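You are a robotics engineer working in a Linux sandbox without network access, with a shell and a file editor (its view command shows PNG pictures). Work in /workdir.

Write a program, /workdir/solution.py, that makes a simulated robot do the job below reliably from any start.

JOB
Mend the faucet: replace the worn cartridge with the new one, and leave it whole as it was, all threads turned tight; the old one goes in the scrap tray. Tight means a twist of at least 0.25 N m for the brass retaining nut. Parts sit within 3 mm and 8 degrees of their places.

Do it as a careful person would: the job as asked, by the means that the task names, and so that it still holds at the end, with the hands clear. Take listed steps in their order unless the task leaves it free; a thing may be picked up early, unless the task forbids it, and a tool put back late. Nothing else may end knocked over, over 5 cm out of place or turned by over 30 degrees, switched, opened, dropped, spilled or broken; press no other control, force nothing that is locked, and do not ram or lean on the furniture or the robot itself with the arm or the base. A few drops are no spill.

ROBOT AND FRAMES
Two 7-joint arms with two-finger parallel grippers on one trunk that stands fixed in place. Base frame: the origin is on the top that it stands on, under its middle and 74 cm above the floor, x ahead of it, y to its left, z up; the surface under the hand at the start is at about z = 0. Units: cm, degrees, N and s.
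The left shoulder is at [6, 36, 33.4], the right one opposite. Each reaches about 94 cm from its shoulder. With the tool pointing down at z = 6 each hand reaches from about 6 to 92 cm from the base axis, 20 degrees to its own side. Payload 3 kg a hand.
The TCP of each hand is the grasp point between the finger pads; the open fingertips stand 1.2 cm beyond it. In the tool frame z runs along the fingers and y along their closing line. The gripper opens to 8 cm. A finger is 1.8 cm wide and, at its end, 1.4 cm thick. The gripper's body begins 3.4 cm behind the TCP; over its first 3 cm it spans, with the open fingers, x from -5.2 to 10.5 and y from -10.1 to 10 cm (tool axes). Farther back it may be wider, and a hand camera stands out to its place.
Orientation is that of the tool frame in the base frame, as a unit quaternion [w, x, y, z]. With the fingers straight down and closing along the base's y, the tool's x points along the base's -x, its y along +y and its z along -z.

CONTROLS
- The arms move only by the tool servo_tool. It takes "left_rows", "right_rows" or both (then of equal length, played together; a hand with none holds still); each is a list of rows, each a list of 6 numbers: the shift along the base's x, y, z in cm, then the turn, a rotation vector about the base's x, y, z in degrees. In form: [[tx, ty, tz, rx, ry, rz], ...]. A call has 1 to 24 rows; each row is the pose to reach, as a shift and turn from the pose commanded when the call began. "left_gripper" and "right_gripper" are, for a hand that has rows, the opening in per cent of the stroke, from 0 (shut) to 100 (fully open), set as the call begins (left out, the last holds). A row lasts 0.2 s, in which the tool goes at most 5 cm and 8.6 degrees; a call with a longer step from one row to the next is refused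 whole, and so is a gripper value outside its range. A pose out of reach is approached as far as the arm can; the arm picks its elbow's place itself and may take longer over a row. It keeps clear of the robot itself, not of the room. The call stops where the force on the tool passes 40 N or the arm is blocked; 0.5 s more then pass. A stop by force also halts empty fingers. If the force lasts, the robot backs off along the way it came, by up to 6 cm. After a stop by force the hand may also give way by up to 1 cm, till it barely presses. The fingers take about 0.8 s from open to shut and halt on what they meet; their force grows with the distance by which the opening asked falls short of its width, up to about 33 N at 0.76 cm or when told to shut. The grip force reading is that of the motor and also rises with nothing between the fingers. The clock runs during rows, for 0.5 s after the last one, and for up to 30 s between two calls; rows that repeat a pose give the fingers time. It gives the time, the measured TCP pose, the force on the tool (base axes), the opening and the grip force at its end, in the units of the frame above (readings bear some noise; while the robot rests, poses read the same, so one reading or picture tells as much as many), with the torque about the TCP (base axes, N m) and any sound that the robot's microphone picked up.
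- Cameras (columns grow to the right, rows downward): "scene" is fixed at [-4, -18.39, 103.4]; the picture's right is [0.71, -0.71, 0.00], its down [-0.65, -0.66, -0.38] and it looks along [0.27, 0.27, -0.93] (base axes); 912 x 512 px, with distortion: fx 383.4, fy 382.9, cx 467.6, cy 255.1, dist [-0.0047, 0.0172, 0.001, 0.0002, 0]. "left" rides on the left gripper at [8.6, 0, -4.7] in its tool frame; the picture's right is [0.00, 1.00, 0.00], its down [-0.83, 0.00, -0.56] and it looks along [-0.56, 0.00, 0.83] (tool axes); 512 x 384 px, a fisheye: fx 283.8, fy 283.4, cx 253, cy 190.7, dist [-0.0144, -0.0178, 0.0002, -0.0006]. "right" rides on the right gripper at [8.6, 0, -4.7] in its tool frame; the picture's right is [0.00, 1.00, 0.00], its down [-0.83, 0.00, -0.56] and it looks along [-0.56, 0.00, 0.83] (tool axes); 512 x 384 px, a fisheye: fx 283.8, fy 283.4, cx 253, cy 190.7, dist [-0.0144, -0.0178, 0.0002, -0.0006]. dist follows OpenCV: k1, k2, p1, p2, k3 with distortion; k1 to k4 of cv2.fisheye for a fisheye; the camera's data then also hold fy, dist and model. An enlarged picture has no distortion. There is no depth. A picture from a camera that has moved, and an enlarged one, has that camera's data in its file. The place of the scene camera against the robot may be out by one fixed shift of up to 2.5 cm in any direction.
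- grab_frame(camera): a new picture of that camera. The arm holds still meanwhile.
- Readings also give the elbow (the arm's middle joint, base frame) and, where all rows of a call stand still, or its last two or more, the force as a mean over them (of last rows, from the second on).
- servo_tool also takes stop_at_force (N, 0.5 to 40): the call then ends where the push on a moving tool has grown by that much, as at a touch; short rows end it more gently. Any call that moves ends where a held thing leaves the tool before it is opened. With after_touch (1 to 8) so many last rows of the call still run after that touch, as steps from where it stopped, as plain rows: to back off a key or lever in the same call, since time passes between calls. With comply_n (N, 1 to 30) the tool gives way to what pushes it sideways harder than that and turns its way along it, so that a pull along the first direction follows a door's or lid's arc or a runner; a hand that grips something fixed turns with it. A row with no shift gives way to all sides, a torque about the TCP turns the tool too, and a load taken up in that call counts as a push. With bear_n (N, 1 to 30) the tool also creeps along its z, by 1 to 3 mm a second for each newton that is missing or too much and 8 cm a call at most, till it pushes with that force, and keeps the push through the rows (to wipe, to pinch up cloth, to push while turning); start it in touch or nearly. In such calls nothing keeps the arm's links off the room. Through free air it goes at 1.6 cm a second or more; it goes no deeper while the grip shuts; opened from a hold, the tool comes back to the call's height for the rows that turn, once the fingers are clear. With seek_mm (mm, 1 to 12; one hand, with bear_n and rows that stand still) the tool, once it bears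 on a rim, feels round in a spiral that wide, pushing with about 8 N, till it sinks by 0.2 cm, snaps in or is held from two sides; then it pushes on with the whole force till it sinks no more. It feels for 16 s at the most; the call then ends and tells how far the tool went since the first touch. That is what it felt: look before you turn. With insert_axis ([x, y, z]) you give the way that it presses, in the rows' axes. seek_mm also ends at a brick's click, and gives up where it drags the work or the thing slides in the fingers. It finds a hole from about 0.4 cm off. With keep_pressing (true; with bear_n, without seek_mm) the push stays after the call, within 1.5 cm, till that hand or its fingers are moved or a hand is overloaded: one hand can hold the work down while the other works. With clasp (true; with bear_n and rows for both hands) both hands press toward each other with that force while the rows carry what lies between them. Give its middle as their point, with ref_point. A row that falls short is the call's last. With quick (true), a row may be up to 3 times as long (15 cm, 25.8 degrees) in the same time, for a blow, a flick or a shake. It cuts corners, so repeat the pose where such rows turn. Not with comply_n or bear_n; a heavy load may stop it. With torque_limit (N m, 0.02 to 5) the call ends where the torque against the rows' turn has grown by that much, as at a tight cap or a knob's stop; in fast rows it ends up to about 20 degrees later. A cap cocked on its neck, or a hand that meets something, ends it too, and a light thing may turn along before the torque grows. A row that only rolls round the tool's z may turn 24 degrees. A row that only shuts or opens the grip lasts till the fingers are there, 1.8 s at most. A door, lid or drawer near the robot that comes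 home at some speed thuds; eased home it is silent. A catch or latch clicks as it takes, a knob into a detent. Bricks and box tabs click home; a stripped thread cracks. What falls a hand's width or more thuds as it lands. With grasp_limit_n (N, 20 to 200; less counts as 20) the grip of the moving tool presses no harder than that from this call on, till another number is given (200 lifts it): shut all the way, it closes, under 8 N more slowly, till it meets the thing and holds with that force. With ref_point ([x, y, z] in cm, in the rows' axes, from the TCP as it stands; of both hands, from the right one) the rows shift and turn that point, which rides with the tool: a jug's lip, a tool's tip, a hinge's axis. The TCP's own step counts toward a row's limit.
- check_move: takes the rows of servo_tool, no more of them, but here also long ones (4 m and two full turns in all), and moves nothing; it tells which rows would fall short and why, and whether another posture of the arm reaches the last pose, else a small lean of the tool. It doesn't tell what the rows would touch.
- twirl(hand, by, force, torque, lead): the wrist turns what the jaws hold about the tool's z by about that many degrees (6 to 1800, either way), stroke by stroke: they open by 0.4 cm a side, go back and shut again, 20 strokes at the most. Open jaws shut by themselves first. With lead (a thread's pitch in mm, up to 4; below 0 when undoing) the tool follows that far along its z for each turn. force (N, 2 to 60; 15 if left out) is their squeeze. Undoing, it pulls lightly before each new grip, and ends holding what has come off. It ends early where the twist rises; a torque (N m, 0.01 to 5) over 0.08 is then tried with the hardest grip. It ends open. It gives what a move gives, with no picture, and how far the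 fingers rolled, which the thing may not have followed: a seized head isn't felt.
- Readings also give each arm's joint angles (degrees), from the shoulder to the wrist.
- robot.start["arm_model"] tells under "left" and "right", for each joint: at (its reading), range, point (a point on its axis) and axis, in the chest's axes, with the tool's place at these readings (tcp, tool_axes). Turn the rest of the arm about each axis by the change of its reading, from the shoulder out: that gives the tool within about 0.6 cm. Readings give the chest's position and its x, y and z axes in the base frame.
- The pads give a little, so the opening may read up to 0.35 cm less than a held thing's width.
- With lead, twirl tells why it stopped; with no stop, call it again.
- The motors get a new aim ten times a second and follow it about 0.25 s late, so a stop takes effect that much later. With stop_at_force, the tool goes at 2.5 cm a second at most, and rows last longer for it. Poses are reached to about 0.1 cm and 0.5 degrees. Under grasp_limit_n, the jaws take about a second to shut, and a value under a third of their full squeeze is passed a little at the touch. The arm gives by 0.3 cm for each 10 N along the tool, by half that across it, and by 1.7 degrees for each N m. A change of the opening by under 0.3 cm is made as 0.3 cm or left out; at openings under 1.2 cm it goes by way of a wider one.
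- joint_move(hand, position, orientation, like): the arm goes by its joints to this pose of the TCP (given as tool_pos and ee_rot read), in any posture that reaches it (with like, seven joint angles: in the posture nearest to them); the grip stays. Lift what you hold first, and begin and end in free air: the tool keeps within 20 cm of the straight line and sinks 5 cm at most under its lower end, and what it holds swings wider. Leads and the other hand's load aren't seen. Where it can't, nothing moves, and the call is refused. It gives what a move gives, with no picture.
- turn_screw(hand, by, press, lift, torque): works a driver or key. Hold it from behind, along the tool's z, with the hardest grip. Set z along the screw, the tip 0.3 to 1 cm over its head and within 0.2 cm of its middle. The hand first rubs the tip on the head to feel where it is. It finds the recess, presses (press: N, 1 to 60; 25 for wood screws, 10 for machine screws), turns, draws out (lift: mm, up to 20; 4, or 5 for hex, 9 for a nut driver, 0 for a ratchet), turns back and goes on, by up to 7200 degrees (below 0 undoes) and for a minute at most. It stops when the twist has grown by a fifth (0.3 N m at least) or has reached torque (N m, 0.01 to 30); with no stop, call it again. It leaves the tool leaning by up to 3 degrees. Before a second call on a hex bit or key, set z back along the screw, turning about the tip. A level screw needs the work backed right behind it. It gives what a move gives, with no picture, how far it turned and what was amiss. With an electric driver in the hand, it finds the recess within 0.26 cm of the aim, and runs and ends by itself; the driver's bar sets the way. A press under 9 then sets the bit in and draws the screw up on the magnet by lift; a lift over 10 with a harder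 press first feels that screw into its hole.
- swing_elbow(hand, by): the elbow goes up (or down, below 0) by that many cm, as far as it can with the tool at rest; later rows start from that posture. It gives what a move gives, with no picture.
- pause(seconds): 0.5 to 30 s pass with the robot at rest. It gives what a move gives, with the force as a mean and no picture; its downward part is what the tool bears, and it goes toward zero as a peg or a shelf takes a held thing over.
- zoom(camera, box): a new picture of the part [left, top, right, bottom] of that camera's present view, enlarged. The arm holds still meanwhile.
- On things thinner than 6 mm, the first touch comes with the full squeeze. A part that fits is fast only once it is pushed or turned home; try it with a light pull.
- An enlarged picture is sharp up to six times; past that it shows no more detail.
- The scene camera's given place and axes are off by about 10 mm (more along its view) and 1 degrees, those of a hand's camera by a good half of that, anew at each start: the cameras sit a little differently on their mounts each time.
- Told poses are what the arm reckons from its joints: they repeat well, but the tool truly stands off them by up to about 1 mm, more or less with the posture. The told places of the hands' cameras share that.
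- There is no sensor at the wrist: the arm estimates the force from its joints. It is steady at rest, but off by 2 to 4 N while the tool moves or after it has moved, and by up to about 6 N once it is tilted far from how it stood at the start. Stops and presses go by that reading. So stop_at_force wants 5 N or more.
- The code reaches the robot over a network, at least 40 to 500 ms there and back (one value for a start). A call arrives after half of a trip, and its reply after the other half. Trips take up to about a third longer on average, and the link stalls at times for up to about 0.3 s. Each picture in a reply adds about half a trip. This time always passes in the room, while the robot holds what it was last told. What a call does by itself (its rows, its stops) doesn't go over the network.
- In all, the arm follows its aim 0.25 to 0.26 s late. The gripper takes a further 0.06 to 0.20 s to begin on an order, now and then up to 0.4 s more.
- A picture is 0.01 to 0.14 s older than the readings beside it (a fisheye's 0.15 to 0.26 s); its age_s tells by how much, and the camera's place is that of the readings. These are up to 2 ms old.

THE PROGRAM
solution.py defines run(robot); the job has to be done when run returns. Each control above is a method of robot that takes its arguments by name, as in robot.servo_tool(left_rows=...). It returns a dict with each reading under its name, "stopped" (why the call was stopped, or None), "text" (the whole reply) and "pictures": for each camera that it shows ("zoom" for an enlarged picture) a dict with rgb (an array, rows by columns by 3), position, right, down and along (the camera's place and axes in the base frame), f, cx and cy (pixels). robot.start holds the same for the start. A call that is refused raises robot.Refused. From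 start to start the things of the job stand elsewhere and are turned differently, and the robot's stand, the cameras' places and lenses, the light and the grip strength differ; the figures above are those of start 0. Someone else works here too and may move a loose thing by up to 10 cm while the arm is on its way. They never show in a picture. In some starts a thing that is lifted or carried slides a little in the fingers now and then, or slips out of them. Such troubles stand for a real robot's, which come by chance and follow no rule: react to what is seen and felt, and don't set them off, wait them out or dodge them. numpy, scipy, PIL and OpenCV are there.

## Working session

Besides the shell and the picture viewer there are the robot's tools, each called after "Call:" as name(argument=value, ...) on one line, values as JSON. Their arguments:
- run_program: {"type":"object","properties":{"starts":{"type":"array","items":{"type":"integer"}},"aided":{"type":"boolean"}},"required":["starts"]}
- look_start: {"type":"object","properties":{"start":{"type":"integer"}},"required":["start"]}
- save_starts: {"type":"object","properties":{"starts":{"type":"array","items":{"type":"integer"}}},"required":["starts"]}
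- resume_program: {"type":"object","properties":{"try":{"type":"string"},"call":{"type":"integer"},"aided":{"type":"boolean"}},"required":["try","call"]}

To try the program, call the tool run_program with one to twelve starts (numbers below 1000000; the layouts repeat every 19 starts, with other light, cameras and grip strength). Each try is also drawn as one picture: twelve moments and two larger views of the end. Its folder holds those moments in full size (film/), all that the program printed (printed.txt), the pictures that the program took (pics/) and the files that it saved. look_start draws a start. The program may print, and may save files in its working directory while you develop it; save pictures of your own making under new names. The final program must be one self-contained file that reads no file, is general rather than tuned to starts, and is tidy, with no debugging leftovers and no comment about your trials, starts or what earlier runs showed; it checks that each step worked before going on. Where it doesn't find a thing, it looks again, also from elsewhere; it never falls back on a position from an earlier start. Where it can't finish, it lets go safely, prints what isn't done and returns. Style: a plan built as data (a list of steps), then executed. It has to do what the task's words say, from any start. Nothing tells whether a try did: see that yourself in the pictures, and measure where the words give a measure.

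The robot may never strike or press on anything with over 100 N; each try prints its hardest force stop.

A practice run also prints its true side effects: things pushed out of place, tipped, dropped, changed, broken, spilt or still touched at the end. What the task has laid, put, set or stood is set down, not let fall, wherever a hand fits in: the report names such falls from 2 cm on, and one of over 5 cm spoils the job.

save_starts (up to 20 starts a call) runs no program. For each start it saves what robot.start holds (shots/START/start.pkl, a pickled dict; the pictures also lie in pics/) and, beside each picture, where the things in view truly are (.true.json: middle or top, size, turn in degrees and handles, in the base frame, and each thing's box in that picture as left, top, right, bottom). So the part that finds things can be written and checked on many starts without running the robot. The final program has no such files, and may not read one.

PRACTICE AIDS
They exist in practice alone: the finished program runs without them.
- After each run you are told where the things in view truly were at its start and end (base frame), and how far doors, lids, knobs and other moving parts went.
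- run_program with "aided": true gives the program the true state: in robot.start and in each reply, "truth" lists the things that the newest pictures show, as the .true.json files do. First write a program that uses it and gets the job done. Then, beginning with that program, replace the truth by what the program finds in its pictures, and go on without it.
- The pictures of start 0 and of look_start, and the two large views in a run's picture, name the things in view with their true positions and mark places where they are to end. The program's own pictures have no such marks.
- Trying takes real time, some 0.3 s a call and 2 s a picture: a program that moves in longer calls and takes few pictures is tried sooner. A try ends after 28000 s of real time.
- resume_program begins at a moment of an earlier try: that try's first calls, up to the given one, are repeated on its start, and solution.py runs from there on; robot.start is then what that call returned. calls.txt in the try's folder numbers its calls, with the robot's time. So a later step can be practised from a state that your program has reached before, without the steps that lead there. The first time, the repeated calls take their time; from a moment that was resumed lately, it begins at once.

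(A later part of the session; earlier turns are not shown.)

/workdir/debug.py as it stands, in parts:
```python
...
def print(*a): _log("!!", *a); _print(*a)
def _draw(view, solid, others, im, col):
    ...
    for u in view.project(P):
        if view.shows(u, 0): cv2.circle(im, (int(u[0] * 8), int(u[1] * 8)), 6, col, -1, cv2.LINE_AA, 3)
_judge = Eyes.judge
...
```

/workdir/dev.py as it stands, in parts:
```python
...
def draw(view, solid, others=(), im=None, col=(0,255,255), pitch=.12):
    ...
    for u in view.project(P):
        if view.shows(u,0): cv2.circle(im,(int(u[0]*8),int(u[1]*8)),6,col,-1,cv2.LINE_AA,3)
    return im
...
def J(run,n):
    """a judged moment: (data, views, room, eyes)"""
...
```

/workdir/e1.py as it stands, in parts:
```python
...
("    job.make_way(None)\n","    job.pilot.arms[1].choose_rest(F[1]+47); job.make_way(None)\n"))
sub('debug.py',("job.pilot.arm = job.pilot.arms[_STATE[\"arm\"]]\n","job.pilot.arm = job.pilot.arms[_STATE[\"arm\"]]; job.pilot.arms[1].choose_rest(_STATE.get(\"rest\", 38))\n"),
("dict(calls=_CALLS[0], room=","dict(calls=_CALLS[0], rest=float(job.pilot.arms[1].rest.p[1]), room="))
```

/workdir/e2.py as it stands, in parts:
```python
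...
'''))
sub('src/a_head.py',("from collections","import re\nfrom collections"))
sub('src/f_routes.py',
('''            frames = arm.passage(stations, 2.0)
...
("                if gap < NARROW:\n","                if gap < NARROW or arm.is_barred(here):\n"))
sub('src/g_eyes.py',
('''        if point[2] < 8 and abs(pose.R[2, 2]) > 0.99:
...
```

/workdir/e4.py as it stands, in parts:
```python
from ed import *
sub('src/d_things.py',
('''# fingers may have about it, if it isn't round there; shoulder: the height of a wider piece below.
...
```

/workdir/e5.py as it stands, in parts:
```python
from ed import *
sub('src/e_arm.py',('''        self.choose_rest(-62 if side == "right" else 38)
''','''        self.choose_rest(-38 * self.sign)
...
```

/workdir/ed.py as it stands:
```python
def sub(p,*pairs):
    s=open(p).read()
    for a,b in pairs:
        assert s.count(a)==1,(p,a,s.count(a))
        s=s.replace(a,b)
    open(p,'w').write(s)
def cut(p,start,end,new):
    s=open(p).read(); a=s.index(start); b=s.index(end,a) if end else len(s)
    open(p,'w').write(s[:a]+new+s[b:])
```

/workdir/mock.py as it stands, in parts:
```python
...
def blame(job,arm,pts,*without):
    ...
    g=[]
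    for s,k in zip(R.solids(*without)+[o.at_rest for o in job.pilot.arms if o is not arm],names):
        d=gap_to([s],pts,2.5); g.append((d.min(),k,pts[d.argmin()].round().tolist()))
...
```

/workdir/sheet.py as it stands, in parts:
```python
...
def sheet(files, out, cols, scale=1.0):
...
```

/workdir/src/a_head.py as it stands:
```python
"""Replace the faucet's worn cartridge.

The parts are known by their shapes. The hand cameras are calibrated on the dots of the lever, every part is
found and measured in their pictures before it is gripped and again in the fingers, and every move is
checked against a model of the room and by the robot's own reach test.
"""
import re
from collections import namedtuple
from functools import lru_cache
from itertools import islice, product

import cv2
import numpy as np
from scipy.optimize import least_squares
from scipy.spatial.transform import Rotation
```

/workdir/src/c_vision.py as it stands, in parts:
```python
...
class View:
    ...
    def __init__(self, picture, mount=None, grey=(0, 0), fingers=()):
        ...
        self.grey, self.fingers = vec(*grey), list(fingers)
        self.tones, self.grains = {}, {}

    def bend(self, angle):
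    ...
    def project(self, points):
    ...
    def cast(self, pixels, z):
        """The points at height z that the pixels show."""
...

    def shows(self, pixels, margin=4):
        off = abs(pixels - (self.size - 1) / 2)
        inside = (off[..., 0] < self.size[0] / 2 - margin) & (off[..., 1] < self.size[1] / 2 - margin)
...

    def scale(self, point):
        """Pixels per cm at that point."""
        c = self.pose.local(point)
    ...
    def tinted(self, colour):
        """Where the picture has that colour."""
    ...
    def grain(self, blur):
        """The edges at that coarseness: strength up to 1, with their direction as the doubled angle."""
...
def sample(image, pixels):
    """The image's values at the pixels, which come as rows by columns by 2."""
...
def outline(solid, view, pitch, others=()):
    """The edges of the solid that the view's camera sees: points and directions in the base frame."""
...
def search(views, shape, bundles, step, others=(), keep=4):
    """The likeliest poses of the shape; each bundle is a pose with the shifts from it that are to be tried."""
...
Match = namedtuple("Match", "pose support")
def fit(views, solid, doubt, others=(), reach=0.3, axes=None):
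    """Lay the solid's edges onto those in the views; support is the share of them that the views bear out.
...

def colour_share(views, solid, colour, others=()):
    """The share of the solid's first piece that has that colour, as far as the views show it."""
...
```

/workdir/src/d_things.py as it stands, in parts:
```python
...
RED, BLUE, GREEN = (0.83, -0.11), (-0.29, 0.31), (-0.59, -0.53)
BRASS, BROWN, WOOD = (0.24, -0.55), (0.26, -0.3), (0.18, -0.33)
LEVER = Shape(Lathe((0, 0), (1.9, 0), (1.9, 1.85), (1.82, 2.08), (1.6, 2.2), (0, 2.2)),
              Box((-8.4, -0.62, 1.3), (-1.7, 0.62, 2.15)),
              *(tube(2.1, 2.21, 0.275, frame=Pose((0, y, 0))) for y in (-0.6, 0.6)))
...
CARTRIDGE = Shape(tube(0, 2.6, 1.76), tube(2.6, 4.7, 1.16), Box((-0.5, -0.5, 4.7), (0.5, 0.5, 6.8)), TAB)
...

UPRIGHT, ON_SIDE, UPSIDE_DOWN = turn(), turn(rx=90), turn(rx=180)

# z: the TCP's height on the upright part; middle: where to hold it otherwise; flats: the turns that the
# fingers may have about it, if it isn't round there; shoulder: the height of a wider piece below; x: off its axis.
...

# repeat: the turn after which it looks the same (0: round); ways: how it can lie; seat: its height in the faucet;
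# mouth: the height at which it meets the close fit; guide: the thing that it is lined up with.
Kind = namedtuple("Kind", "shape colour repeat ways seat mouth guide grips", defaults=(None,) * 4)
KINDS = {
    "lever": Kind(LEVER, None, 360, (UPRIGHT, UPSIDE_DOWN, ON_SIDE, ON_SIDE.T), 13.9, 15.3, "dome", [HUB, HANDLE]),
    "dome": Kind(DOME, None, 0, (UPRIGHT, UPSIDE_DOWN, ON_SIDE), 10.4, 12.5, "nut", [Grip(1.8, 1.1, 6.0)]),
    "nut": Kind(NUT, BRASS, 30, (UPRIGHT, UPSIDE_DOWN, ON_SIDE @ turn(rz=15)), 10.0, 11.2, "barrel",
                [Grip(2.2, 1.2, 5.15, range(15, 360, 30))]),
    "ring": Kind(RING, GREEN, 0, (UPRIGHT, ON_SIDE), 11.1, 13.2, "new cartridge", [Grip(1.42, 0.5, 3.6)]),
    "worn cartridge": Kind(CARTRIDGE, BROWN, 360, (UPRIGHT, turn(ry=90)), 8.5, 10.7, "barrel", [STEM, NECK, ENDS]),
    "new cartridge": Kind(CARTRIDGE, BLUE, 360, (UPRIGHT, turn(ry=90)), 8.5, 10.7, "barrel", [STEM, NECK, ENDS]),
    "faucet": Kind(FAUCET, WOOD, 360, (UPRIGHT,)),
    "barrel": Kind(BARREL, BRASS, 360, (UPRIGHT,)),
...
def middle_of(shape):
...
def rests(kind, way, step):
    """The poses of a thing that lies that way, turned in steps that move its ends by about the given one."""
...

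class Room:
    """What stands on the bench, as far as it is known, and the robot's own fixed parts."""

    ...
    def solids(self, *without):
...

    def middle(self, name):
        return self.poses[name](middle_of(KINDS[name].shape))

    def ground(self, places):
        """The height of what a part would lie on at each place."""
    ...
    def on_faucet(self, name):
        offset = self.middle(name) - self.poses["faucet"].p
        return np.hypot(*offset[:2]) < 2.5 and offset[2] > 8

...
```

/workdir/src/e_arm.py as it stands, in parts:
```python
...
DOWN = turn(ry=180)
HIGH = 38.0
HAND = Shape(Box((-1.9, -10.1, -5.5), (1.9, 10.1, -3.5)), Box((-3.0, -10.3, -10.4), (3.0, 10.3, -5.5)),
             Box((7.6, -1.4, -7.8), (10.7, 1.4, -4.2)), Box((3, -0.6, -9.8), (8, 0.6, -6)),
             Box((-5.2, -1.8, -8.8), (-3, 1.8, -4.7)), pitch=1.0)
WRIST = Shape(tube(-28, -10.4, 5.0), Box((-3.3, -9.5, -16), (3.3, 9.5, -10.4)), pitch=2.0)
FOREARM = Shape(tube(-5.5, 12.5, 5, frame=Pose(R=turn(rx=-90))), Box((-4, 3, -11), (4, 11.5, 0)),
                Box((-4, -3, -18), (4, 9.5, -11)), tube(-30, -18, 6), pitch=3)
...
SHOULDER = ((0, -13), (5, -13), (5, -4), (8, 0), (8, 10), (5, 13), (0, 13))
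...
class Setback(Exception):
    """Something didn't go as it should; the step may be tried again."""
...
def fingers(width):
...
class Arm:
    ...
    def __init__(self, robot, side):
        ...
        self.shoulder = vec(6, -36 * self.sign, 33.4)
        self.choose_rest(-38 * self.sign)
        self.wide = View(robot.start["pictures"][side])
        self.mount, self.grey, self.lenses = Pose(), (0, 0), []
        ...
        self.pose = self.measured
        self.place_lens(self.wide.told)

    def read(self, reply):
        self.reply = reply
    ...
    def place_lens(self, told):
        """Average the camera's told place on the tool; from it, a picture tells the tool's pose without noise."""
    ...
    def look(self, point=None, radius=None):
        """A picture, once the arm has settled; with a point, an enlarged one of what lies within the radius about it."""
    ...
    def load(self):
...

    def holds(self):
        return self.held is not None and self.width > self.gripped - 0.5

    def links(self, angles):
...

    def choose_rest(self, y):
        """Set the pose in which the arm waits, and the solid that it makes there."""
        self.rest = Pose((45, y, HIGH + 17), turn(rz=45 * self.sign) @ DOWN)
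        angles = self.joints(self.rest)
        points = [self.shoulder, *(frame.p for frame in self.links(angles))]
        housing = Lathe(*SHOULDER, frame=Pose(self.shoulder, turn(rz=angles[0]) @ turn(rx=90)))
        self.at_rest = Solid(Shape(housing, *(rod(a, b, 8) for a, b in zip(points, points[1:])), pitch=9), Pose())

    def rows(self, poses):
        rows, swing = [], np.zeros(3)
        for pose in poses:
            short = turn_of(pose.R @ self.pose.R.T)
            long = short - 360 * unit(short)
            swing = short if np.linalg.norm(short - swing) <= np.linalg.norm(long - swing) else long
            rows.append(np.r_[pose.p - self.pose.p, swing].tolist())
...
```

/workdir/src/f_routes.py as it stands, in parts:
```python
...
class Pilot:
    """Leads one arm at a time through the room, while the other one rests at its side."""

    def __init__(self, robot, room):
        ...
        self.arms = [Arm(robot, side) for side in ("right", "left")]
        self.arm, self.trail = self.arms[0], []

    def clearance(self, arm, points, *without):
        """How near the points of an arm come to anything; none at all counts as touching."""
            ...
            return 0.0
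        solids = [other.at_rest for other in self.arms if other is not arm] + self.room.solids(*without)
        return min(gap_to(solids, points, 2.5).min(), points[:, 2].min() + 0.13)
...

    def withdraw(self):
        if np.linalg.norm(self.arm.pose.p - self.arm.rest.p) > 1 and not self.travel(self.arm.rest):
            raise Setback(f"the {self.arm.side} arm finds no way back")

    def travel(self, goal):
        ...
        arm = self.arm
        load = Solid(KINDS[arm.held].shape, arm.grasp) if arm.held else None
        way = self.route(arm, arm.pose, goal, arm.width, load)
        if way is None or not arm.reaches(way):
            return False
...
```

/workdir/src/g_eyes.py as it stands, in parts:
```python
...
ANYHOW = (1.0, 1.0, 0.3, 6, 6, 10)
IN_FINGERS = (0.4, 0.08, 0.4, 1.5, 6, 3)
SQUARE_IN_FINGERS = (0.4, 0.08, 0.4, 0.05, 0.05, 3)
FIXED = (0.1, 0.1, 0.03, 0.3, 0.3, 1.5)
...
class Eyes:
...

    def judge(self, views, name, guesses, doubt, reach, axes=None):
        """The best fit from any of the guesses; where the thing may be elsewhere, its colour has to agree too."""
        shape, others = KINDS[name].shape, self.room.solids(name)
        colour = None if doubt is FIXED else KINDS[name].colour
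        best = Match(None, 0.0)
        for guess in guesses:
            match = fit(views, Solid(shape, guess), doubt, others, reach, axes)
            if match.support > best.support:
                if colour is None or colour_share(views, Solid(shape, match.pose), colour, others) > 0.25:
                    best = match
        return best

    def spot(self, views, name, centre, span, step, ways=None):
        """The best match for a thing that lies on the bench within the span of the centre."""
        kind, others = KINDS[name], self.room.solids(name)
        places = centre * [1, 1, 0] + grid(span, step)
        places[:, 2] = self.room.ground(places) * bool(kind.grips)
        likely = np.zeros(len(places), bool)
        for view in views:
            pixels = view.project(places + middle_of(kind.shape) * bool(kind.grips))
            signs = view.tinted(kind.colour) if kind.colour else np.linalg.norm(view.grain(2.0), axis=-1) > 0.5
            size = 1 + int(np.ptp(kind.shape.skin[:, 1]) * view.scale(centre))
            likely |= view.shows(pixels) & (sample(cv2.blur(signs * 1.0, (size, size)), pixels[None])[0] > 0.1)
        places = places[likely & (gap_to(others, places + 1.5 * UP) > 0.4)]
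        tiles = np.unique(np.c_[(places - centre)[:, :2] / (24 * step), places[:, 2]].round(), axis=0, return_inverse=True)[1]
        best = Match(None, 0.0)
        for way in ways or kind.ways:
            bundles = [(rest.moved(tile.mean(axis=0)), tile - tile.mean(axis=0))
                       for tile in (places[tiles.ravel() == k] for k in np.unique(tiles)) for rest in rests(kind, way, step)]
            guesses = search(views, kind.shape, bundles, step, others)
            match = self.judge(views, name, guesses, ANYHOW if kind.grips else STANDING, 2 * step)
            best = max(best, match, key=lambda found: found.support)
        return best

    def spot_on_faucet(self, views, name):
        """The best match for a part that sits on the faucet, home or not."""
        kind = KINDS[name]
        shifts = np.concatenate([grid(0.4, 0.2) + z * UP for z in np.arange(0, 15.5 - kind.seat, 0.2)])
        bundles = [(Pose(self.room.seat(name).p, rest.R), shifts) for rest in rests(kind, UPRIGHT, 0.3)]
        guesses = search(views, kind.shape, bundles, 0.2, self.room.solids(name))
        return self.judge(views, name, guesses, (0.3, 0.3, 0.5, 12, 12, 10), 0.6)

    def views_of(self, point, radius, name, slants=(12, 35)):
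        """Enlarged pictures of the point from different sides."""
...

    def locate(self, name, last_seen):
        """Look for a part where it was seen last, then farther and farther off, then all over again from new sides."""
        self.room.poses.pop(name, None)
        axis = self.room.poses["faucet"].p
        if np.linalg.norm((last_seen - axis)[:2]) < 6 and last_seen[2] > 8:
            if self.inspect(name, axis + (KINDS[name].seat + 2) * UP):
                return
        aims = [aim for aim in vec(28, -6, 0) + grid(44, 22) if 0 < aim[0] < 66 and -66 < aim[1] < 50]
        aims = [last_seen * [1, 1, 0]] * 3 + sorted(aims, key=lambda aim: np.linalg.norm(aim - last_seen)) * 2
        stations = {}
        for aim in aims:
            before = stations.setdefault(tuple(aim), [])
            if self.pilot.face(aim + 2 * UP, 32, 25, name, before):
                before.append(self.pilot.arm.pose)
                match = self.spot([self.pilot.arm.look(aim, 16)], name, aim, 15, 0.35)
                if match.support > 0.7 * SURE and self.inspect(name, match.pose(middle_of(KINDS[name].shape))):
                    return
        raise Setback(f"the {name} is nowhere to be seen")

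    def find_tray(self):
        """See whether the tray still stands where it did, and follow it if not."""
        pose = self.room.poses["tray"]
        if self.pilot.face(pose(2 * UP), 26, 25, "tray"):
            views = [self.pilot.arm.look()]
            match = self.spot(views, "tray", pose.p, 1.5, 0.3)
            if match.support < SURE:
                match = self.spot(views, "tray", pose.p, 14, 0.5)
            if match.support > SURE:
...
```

View /workdir/v/a.png

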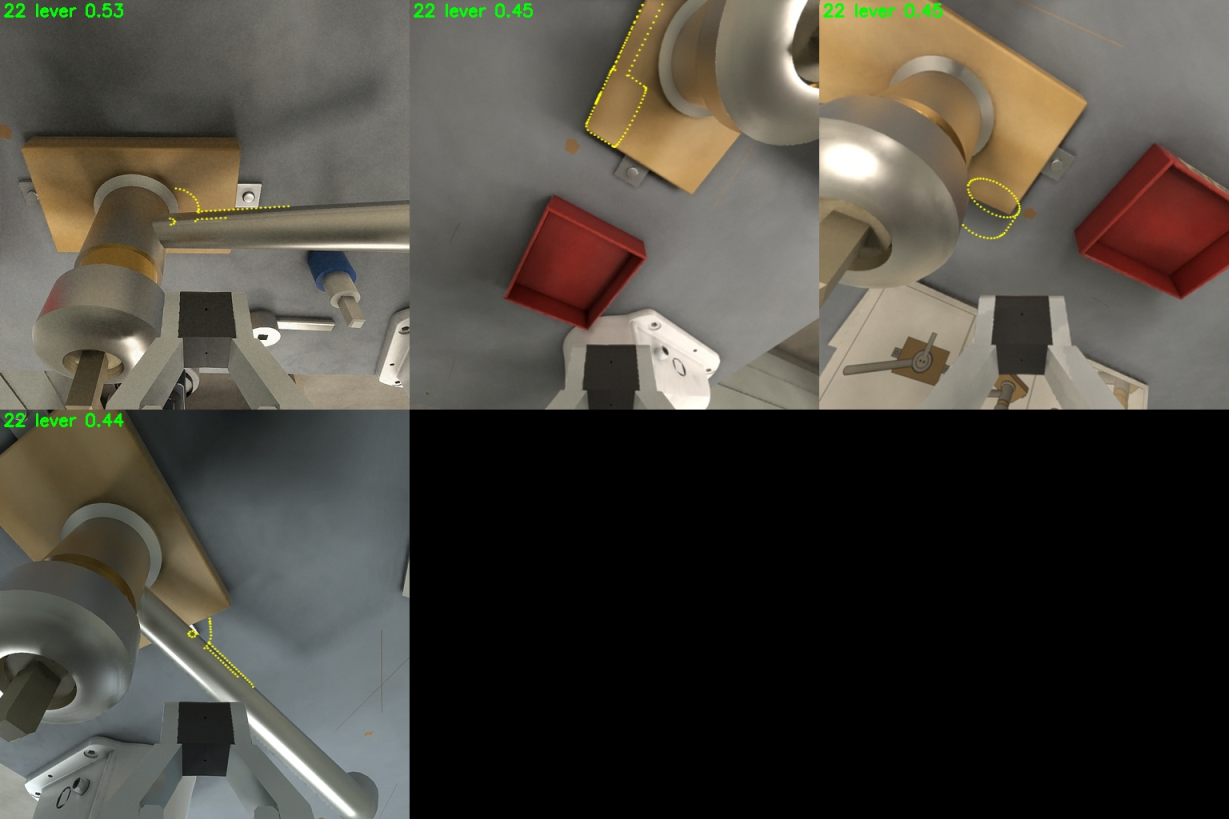

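```bash
cd /workdir; cp -r src src_v2; python3 - <<'E'
from ed import *
sub('src/a_head.py',("from itertools import islice, product","from itertools import islice, product, takewhile"))
# ---- vision
sub('src/c_vision.py',
("        self.tones, self.grains = {}, {}\n","        self.tones, self.grains, self.veil = {}, {}, None\n"),
('''    def shows(self, pixels, margin=4):
''','''    def frames(self, pixels, margin=4):
'''),
('''    def scale(self, point):
''','''    def shows(self, pixels):
        """Which of the pixels lie in the picture and not under its veil."""
        if self.veil is None:
            return self.frames(pixels)
        columns, rows = np.moveaxis(np.clip(pixels, 0, self.size - 1).astype(int), -1, 0)
        return self.frames(pixels) & (self.veil[rows, columns] == 0)

    def veiled(self, solids):
        """The same view with a veil over the edges of these solids, lest they be taken for those of something else."""
        view = copy(self)
        view.veil = np.zeros(self.rgb.shape[:2], np.uint8)
        for solid in solids:
            points = outline(solid, self, 0.2, solids)[0]
            for point in points[self.frames(self.project(points))]:
                cv2.circle(view.veil, self.project(point).astype(int).tolist(), 1 + int(0.2 * self.scale(point)), 1, -1)
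        return view

    def scale(self, point):
'''),
('''def colour_share(''','''def exposure(view, solid, others):
    """The share of the solid's outline that the view shows among the others."""
    points = outline(solid, view, 0.3)[0]
    return np.mean(view.shows(view.project(points)) & in_sight(points, view.pose.p, [*others, *view.fingers]))


def colour_share('''))
sub('src/a_head.py',("from functools","from copy import copy\nfrom functools"))
# ---- things
cut('src/d_things.py',"# z: the TCP's height","# repeat: the turn",'''# z: the TCP's height on the upright part; middle: where to hold it otherwise; cost: how much worse than others it is;
# flats: the turns that the fingers may have about the part, if it isn't round there; shoulder: the height of a wider
# piece below; x: how far off the part's axis it lies.
Grip = namedtuple("Grip", "z middle width cost flats shoulder x", defaults=(0, None, 0, 0))
STEM, NECK = Grip(6.1, 5.9, 1.0, 0, (0, 90, 180, 270), 4.7), Grip(4.0, 3.7, 2.3, 1.5, None, 2.6)
BODY, ENDS = Grip(1.4, 1.1, 3.55, 3), Grip(3.4, 3.4, 6.8, 15)
HUB, HANDLE = Grip(1.4, 0.9, 3.8, 0, (180, 210, 150, 0, 30, 330)), Grip(1.7, 1.7, 1.24, 15, (180, 0), 0, -5)

''')
s=open('src/d_things.py').read()
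s=s.replace('[Grip(2.2, 1.2, 5.15, range(15, 360, 30))]','[Grip(2.2, 1.2, 5.15, 0, range(15, 360, 30))]')
s=s.replace('''    "worn cartridge": Kind(CARTRIDGE, BROWN, 360, (UPRIGHT, turn(ry=90)), 8.5, 10.7, "barrel", [STEM, NECK, ENDS]),
    "new cartridge": Kind(CARTRIDGE, BLUE, 360, (UPRIGHT, turn(ry=90)), 8.5, 10.7, "barrel", [STEM, NECK, ENDS]),
''','''    "worn cartridge": Kind(CARTRIDGE, BROWN, 360, (UPRIGHT, *ROLLED), 8.5, 10.7, "barrel", [STEM, NECK, BODY, ENDS]),
    "new cartridge": Kind(CARTRIDGE, BLUE, 360, (UPRIGHT, *ROLLED), 8.5, 10.7, "barrel", [STEM, NECK, BODY, ENDS]),
''')
s=s.replace("UPRIGHT, ON_SIDE, UPSIDE_DOWN = turn(), turn(rx=90), turn(rx=180)\n","UPRIGHT, ON_SIDE, UPSIDE_DOWN = turn(), turn(rx=90), turn(rx=180)\nROLLED = (turn(ry=90), turn(ry=90) @ turn(rz=45))\n")
open('src/d_things.py','w').write(s)
sub('src/d_things.py',("        return np.hypot(*offset[:2]) < 2.5 and offset[2] > 8","        return np.hypot(*offset[:2]) < 4 and offset[2] > 8"),
('''    def middle(self, name):
''','''    def things(self, *without):
        """The solids whose shapes are true enough to tell their edges in a picture."""
        return [self.solid(name) for name in self.poses if name not in ("leaflet", *without)]

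    def middle(self, name):
'''))
# ---- arm
sub('src/e_arm.py',
('''    def holds(self):
''','''    def cargo(self):
        """What it holds as a solid in the tool frame, or None."""
        return Solid(KINDS[self.held].shape, self.grasp) if self.held else None

    def holds(self):
'''),
('''        self.choose_rest(-38 * self.sign)
        self.wide''','''        self.wide'''),
('''        self.place_lens(self.wide.told)
''','''        self.place_lens(self.wide.told)
        self.choose_rest(-38 * self.sign)
'''))
cut('src/e_arm.py',"    def choose_rest(self, y):","    def rows(self",'''    def choose_rest(self, y):
        self.rest = Pose((45, y, HIGH + 17), turn(rz=45 * self.sign) @ DOWN)
        self.wait_at(self.rest)

    def wait_at(self, pose):
        """Set the solids that the arm makes for the other one while it waits at that pose."""
        angles = self.angles if pose is self.pose else self.joints(pose)
        elbow, wrist, _ = self.links(angles)
        housing = Lathe(*SHOULDER, frame=Pose(self.shoulder, turn(rz=angles[0]) @ turn(rx=90)))
        limbs = Shape(housing, rod(self.shoulder, elbow.p, 8), rod(elbow.p, wrist.p, 8), pitch=9)
        self.solids = [Solid(limbs, Pose()), Solid(FOREARM, wrist * Pose(R=np.diag([1, self.sign, 1])))]
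        self.solids += [Solid(shape, pose) for shape in (WRIST, HAND, fingers(round(self.width, 1)))]

''')
# ---- pilot
sub('src/f_routes.py',
("        self.arm, self.trail = self.arms[0], []\n\n    def clearance","        self.arm, self.trail, self.keep_out = self.arms[0], [], []\n\n    def other(self, arm):\n        return self.arms[arm is self.arms[0]]\n\n    def clearance"),
("        solids = [other.at_rest for other in self.arms if other is not arm] + self.room.solids(*without)","        solids = self.other(arm).solids + self.keep_out + self.room.solids(*without)"),
('''"""Leads one arm at a time through the room, while the other one rests at its side."""''','''"""Leads one arm at a time through the room, while the other one waits, as a rule at its rest."""'''),
('''    def withdraw(self):
        if np.linalg.norm(self.arm.pose.p - self.arm.rest.p) > 1 and not self.travel(self.arm.rest):
            raise Setback(f"the {self.arm.side} arm finds no way back")
''','''    def change_hands(self):
        """Go on with the other arm, while this one waits where it is."""
        self.arm.wait_at(self.arm.pose)
        self.arm, self.trail = self.other(self.arm), []

    def withdraw(self):
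        arm = self.arm
        if np.linalg.norm(arm.pose.p - arm.rest.p) > 1 and not self.travel(arm.rest):
            self.rise()
            if not self.travel(arm.rest):
                raise Setback(f"the {arm.side} arm finds no way back")
        arm.wait_at(arm.rest)

    def rise(self):
        """Go straight up, as far as it gets no tighter, to where the joints have room to swing."""
        arm = self.arm
        body = arm.body(arm.links(arm.angles), arm.width, arm.cargo())
        least = min(WIDE, self.clearance(arm, body)) - 0.1
        lifts = np.arange(2, HIGH - 8 - arm.pose.p[2], 2)[:, None] * UP
        lifts = list(takewhile(lambda lift: self.clearance(arm, body + lift) > least, lifts))
        if lifts:
            arm.move([arm.pose.moved(lifts[-1])], touch=15)
'''),
('''        load = Solid(KINDS[arm.held].shape, arm.grasp) if arm.held else None
        way = self.route(arm, arm.pose, goal, arm.width, load)
''','''        if abs(arm.angles[2]) > 40:
            self.rise()
        way = self.route(arm, arm.pose, goal, arm.width, arm.cargo())
'''))
# ---- eyes
cut('src/g_eyes.py',"    def judge(self","    def views_of(",'''    def judge(self, views, name, guesses, doubt, reach, axes=None):
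        """The best fit from any of the guesses; where the thing may be elsewhere, its colour has to agree too."""
        shape, others = KINDS[name].shape, self.room.solids(name)
        colour = None if doubt is FIXED else KINDS[name].colour
        best, most = Match(None, 0.0), 0.0
        for guess in guesses:
            pose, support = fit(views, Solid(shape, guess), doubt, others, reach, axes)
            tint = colour_share(views, Solid(shape, pose), colour, others) if colour else 1.0
            if views[0].veil is not None:
                support *= min(1.0, max(exposure(view, Solid(shape, pose), others) for view in views) / 0.6)
            if tint > 0.25 and support * (1 + tint) > most:
                best, most = Match(pose, support), support * (1 + tint)
        return best

    def spot(self, views, name, centre, span, step, ways=None):
        """The best match for a thing that lies on the bench within the span of the centre."""
        kind, others = KINDS[name], self.room.solids(name)
        places = centre * [1, 1, 0] + grid(span, step)
        places[:, 2] = self.room.ground(places) * bool(kind.grips)
        likely = np.zeros(len(places), bool)
        for view in views:
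            pixels = view.project(places + middle_of(kind.shape) * bool(kind.grips))
            signs = view.tinted(kind.colour) if kind.colour else np.linalg.norm(view.grain(2.0), axis=-1) > 0.5
            size = 1 + int(np.ptp(kind.shape.skin[:, 1]) * view.scale(centre))
            likely |= view.shows(pixels) & (sample(cv2.blur(signs * 1.0, (size, size)), pixels[None])[0] > 0.1)
        places = places[likely & (gap_to(others, places + 1.5 * UP) > 0.4)]
        cells = np.c_[(places - centre)[:, :2] / (24 * step), places[:, 2]].round()
        tiles = [places[(cells == cell).all(axis=1)] for cell in np.unique(cells, axis=0)]
        if kind.grips:
            views, others = [view.veiled(self.room.things(name)) for view in views], []
        matches = []
        for way in ways or kind.ways:
            bundles = [(rest.moved(tile.mean(axis=0)), tile - tile.mean(axis=0))
                       for tile, rest in product(tiles, rests(kind, way, step))]
            guesses = search(views, kind.shape, bundles, step, others)
            matches.append(self.judge(views, name, guesses, ANYHOW if kind.grips else STANDING, 2 * step))
        return max(matches, key=lambda match: match.support)

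    def spot_on_faucet(self, views, name):
        """The best match for a part that sits on the faucet: home, perched, cocked or lying across its mouth."""
        kind, seat, others = KINDS[name], self.room.seat(name), self.room.solids(name)
        heights = np.arange(0, 15.5 - kind.seat, 0.2)
        shifts = np.concatenate([grid(0.4, 0.2) + z * UP for z in heights])
        bundles = [(Pose(seat.p, rest.R), shifts) for rest in rests(kind, UPRIGHT, 0.3)]
        guesses = search(views, kind.shape, bundles, 0.2, others)
        core = kind.shape.pieces[0].corners[:, 1].max() / 2 * UP
        shifts = np.concatenate([grid(1.2, 0.3) + z * UP for z in np.arange(0, 14.5 - kind.seat, 0.3) - heights[-1] / 2])
        bundles = [(Pose(seat(core) + heights[-1] / 2 * UP, R) * Pose(-core), shifts) for R in cocked(kind)]
        guesses += search(views, kind.shape, bundles, 0.3, others, keep=8)
        return self.judge(views, name, guesses, (0.3, 0.3, 0.5, 12, 12, 12), 0.6)

''')
sub('src/d_things.py',('''class Room:
''','''def cocked(kind):
    """The attitudes in which a part may have come to rest askew on the faucet."""
    tilts = range(15, {LEVER: 16, CARTRIDGE: 106}.get(kind.shape, 46), 15)
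    spins = {LEVER: range(0, 360, 8), CARTRIDGE: (0, 45)}.get(kind.shape, (0,))
    return [turn(rz=side) @ turn(ry=tilt) @ turn(rz=spin) for tilt, spin in product(tilts, spins)
            for side in np.linspace(0, 360, int(22 * np.sin(np.radians(tilt))) + 1, endpoint=False)]


class Room:
'''))
cut('src/g_eyes.py',"    def locate(self","    def find_tray(",'''    def locate(self, name, last_seen):
        """Find a part anew. Till then, the hands keep off the top of the faucet, where it may have landed."""
        self.room.poses.pop(name, None)
        faucet, shape = self.room.poses["faucet"], KINDS[name].shape
        above = np.linalg.norm((last_seen - faucet.p)[:2]) < 8 and last_seen[2] > 8
        if above:
            self.pilot.rise()
            self.pilot.keep_out = [Solid(Shape(tube(8, 17.5, np.ptp(shape.skin, axis=0).max()), pitch=9), faucet)]
        if not (above and self.inspect(name, faucet((KINDS[name].seat + 2) * UP)) or self.comb(name, last_seen)):
            raise Setback(f"the {name} is nowhere to be seen")
        self.pilot.keep_out = []

    def comb(self, name, last_seen):
        """Look over the bench where a part was seen last, then farther and farther off, and again from new sides."""
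        aims = [aim for aim in vec(24, -6, 0) + grid(44, 22) if 0 < aim[0] < 66 and -66 < aim[1] < 50]
        aims = [last_seen * [1, 1, 0]] * 3 + sorted(aims, key=lambda aim: np.linalg.norm(aim - last_seen)) * 2
        stations = {}
        for aim in aims:
            before = stations.setdefault(tuple(aim), [])
            if self.pilot.face(aim + 2 * UP, 32, 25, name, before):
                before.append(self.pilot.arm.pose)
                match = self.spot([self.pilot.arm.look(aim, 16)], name, aim, 15, 0.35)
                if match.support > 0.7 * SURE and self.inspect(name, match.pose(middle_of(KINDS[name].shape))):
                    return True
        return False

''')
sub('src/g_eyes.py',("aims = [aim for aim in vec(24, -6, 0) + grid(44, 22) if 0 < aim[0] < 66","aims = [aim for aim in vec(27, -8, 0) + grid(44, 22) if 0 < aim[0] < 66"))
sub('debug.py',("if view.shows(u, 0)","if view.frames(u, 0)"))
sub('dev.py',("if view.shows(u,0)","if view.frames(u,0)"))
sub('mock.py',("    for s,k in zip(R.solids(*without)+[o.at_rest for o in job.pilot.arms if o is not arm],names):","    for s,k in zip(R.solids(*without)+job.pilot.other(arm).solids,names+['other']*9):"))
E
cat > t_v.py <<'E'
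from dev import *
ims=[]
for a in sys.argv[1:]:
    run,n=a.split(':'); d,V,room,eyes=J(run,int(n)); name=d['name']; t0=time.time()
    if d['doubt'][2]==0.5: m=eyes.spot_on_faucet(V,name)
    else:
        v=V[0]; c=v.cast(v.centre*0+v.size/2,0) if len(V)==1 and d['reach']>.5 else Pose(*d['guesses'][0])(middle_of(KINDS[name].shape))
        m=eyes.spot(V,name,c,15,.35) if d['reach']>.5 else eyes.spot(V,name,c,2,.2)
    sh=KINDS[name].shape; t=d['truth']
    print(a,name,'old %.2f'%d['support'],'new %.2f'%m.support, m.pose and (m.pose.p.round(1),round(m.pose.lean),'err',(m.pose((sh.low+sh.high)/2)-t['centre']).round(1)),'%.0fs'%(time.time()-t0),flush=True)
    for v in V[:2]:
        im=draw(v,Solid(sh,m.pose),room.solids(name)) if m.pose else v.rgb[:,:,::-1].copy(); cv2.putText(im,f'{a[-8:]} {m.support:.2f}',(4,20),0,.7,(0,255,0),2); ims.append(cv2.resize(im,(512,512)))
sheet(ims,'v/a.png',4,.62)
E
python3 t_v.py 037_start40:30 037_start41:30 037_start45:42 037_start55:39 037_start47:25 037_start47:27 037_start47:29 037_start45:13
```

```text
037_start40:30 worn cartridge old 0.32 new 0.87 (array([22.6, -3.7, 11.4]), 81, 'err', array([-0.1, -0. , -0.1])) 9s
037_start41:30 worn cartridge old 0.42 new 0.88 (array([21.2,  0.3, 11.4]), 82, 'err', array([ 0. , -0. , -0.1])) 8s
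037_start45:42 worn cartridge old 0.32 new 0.93 (array([22.1, -0. , 10.1]), 33, 'err', array([ 0.1, -0. , -0.1])) 10s
037_start55:39 worn cartridge old 0.31 new 0.83 (array([22.8, -8.7, 11.4]), 84, 'err', array([-0.1,  0. , -0.1])) 9s
037_start47:25 ring old 0.68 new 0.97 (array([22.6, -0.1, 12.5]), 30, 'err', array([ 0.1, -0. , -0.1])) 1s
037_start47:27 ring old 0.73 new 0.95 (array([22.6, -0.1, 12.5]), 30, 'err', array([ 0.1, -0. , -0.1])) 1s
037_start47:29 ring old 0.71 new 0.95 (array([22.6, -0.1, 12.5]), 30, 'err', array([ 0.1, -0. , -0.1])) 1s
037_start45:13 lever old 0.48 new 0.57 (array([23.4,  1. , 13.5]), 10, 'err', array([19.8, 13. , 13.2])) 5s
```

View /workdir/v/a.png

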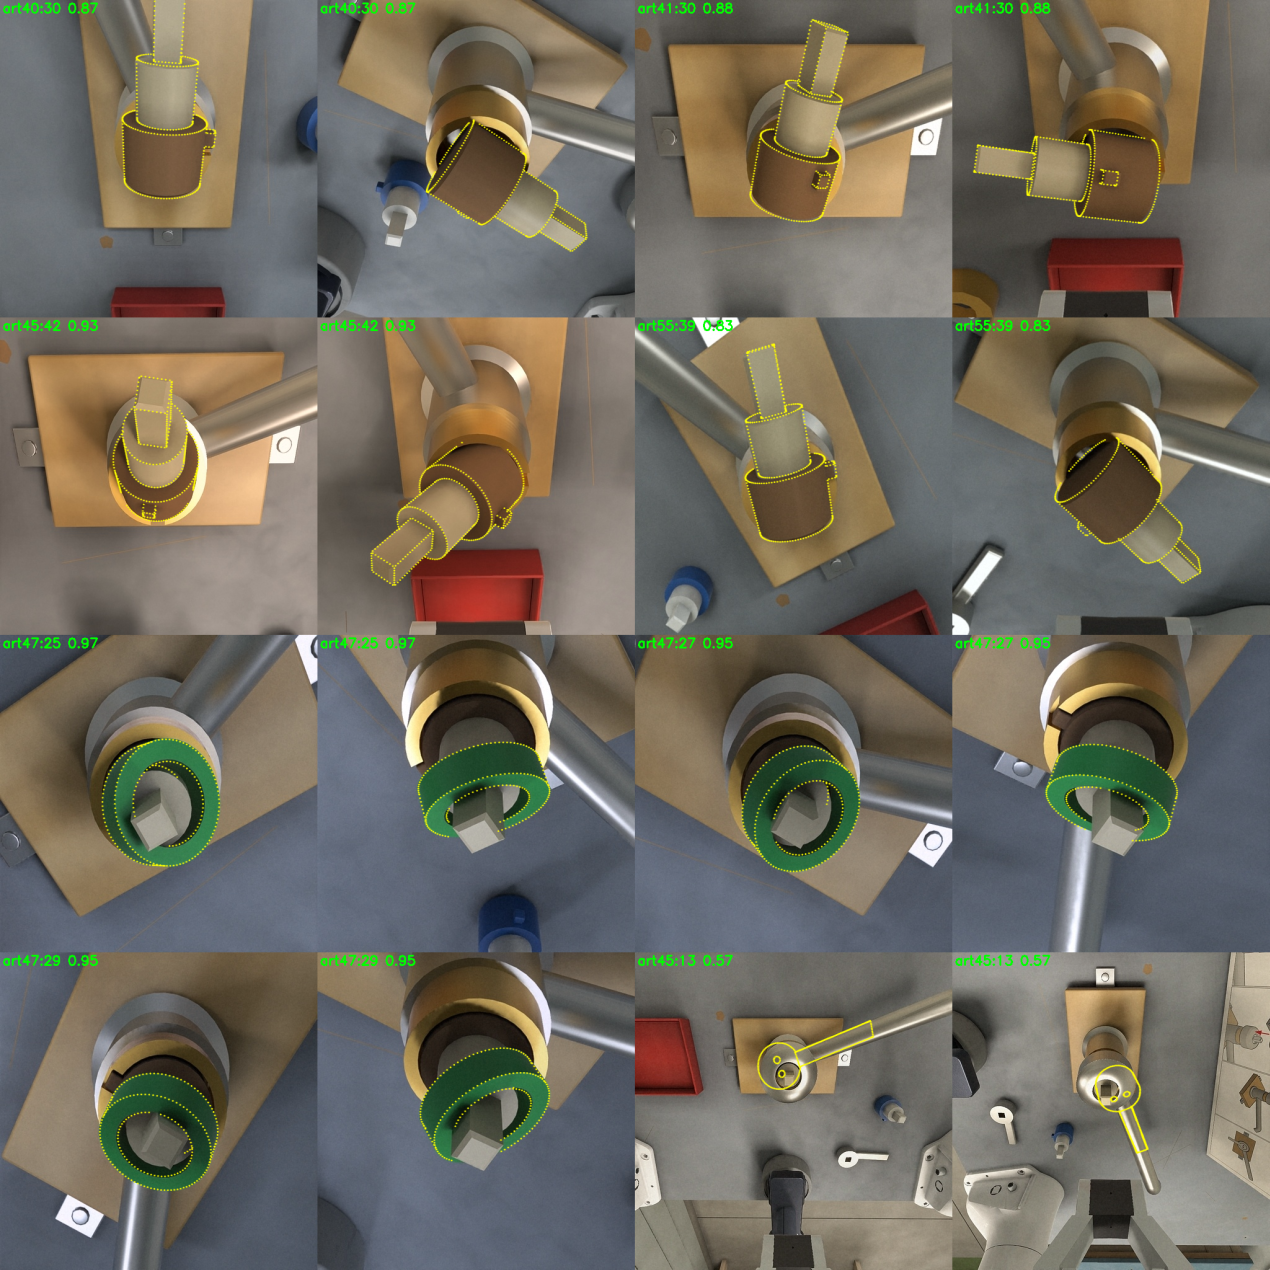

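```bash
cd /workdir; python3 - <<'E'
from ed import *
cut('src/g_eyes.py',"    def spot_on_faucet(","    def views_of(",'''    def spot_on_faucet(self, views, name):
        """The best match for a part that sits on the faucet: home, perched, cocked or lying across its mouth."""
        kind, seat, others = KINDS[name], self.room.seat(name), self.room.solids(name)
        if not kind.colour:
            views = [view.veiled(self.room.things(name)) for view in views]
        core, room_above = kind.shape.pieces[0].corners[:, 1].max() / 2 * UP, 15.5 - kind.seat
        guesses = []
        for attitudes, span, step in (([rest.R for rest in rests(kind, UPRIGHT, 0.3)], 0.4, 0.2), (cocked(kind), 1.2, 0.3)):
            shifts = np.concatenate([grid(span, step) + (z - room_above / 2) * UP for z in np.arange(0, room_above, step)])
            bundles = [(Pose(seat(core + room_above / 2 * UP), R) * Pose(-core), shifts) for R in attitudes]
            guesses += search(views, kind.shape, bundles, step, others, keep=6)
        return self.judge(views, name, guesses, PERCHED, 0.6)

''')
sub('src/g_eyes.py',("IN_FINGERS = (0.4, 0.08, 0.4, 1.5, 6, 3)\nSQ","PERCHED = (0.3, 0.3, 0.5, 12, 12, 12)\nIN_FINGERS = (0.4, 0.08, 0.4, 1.5, 6, 3)\nSQ"))
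E
python3 - <<'E'
import glob,pickle,os
os.chdir('/workdir')
for f in sorted(glob.glob('runs/03[3-7]_*/j*.pkl')):
    d=pickle.load(open(f,'rb'))
    if d['doubt'][2]==.5 and d['name'] in('dome','lever'): print(f[5:16],f[-7:-4],d['name'],round(d['support'],2),end=' | ')
E
```

```text
033_start21 066 dome 0.95 | 034_start37 084 dome 0.94 | 037_start45 013 lever 0.48 | 037_start46 013 lever 0.38 | 037_start48 023 dome 0.94 | 037_start50 013 lever 0.43 | 037_start52 013 lever 0.41 | 037_start55 013 lever 0.41 | 037_start55 024 dome 0.94 | 
```

```bash
cd /workdir; python3 t_v.py 033_start21:66 034_start37:84 037_start48:23 037_start55:24 037_start45:13 037_start50:13 037_start52:13 037_start55:13 > m0.txt & cd /workdir; python3 t_v.py 037_start45:14 037_start45:18 037_start52:14 037_start52:20 037_start55:14 037_start55:18 037_start50:15 037_start50:67 037_start48:14 037_start48:18 > m1.txt; wait; cat m0.txt m1.txt
```

```text
033_start21:66 dome old 0.95 new 0.90 (array([22.6, -4.9, 10.5]), 2, 'err', array([0.1, 0.1, 0.1])) 2s
034_start37:84 dome old 0.94 new 0.81 (array([22.5,  5. , 10.3]), 2, 'err', array([ 0., -0.,  0.])) 2s
037_start48:23 dome old 0.94 new 0.84 (array([22.7, -0. , 10.5]), 1, 'err', array([ 0.1, -0.1,  0. ])) 2s
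037_start55:24 dome old 0.94 new 0.82 (array([ 22.4, -10. ,  10.5]), 2, 'err', array([ 0., -0.,  0.])) 3s
037_start45:13 lever old 0.48 new 0.49 (array([22.8, -0.7, 13.9]), 10, 'err', array([19.1, 11.3, 13.6])) 8s
037_start50:13 lever old 0.43 new 0.46 (array([21.1, -8.6, 13.8]), 16, 'err', array([10.8, -1. , 12.9])) 8s
037_start52:13 lever old 0.41 new 0.41 (array([17.3,  4.7, 14. ]), 4, 'err', array([26.8, 13. , 14. ])) 8s
037_start55:13 lever old 0.41 new 0.59 (array([ 23.7, -10. ,  13.4]), 9, 'err', array([23.7, -3.4, 13.3])) 6s
037_start45:14 lever old 0.77 new 0.51 (array([26.1, 16.5,  2.4]), 88, 'err', array([18. , 30.5,  1.6])) 22s
037_start45:18 lever old 0.62 new 0.09 (array([20.8, -3. ,  3.9]), 90, 'err', array([17.3,  9. ,  2.8])) 3s
037_start52:14 lever old 0.49 new 0.34 (array([ 25.9, -11.1,   1.7]), 79, 'err', array([33.5,  3.6,  0.8])) 16s
037_start52:20 lever old 0.56 new 0.35 (array([20.3, 10. ,  3.9]), 89, 'err', array([29.6, 18.1,  2.8])) 8s
037_start55:14 lever old 0.88 new 0.57 (array([20. , -3.7,  4. ]), 98, 'err', array([21.8,  7.2,  2.7])) 20s
037_start55:18 lever old 0.69 new 0.08 (array([ 23.6, -15.2,   3.9]), 89, 'err', array([22.4, -9.1,  2.8])) 5s
037_start50:15 lever old 0.87 new 0.87 (array([  9.1, -13.4,   1.9]), 174, 'err', array([-0.3, -0.4, -0.5])) 20s
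037_start50:67 lever old 0.79 new 0.79 (array([  9.2, -13.2,   2.1]), 176, 'err', array([-0.2, -0.2, -0.2])) 8s
037_start48:14 lever old 0.94 new 0.93 (array([ 28.9, -31. ,   2.2]), 171, 'err', array([ 0.2, -0.2, -0.1])) 11s
037_start48:18 lever old 0.81 new 0.81 (array([ 28.9, -31.1,   2.1]), 179, 'err', array([ 0.1, -0.1, -0.1])) 8s
```

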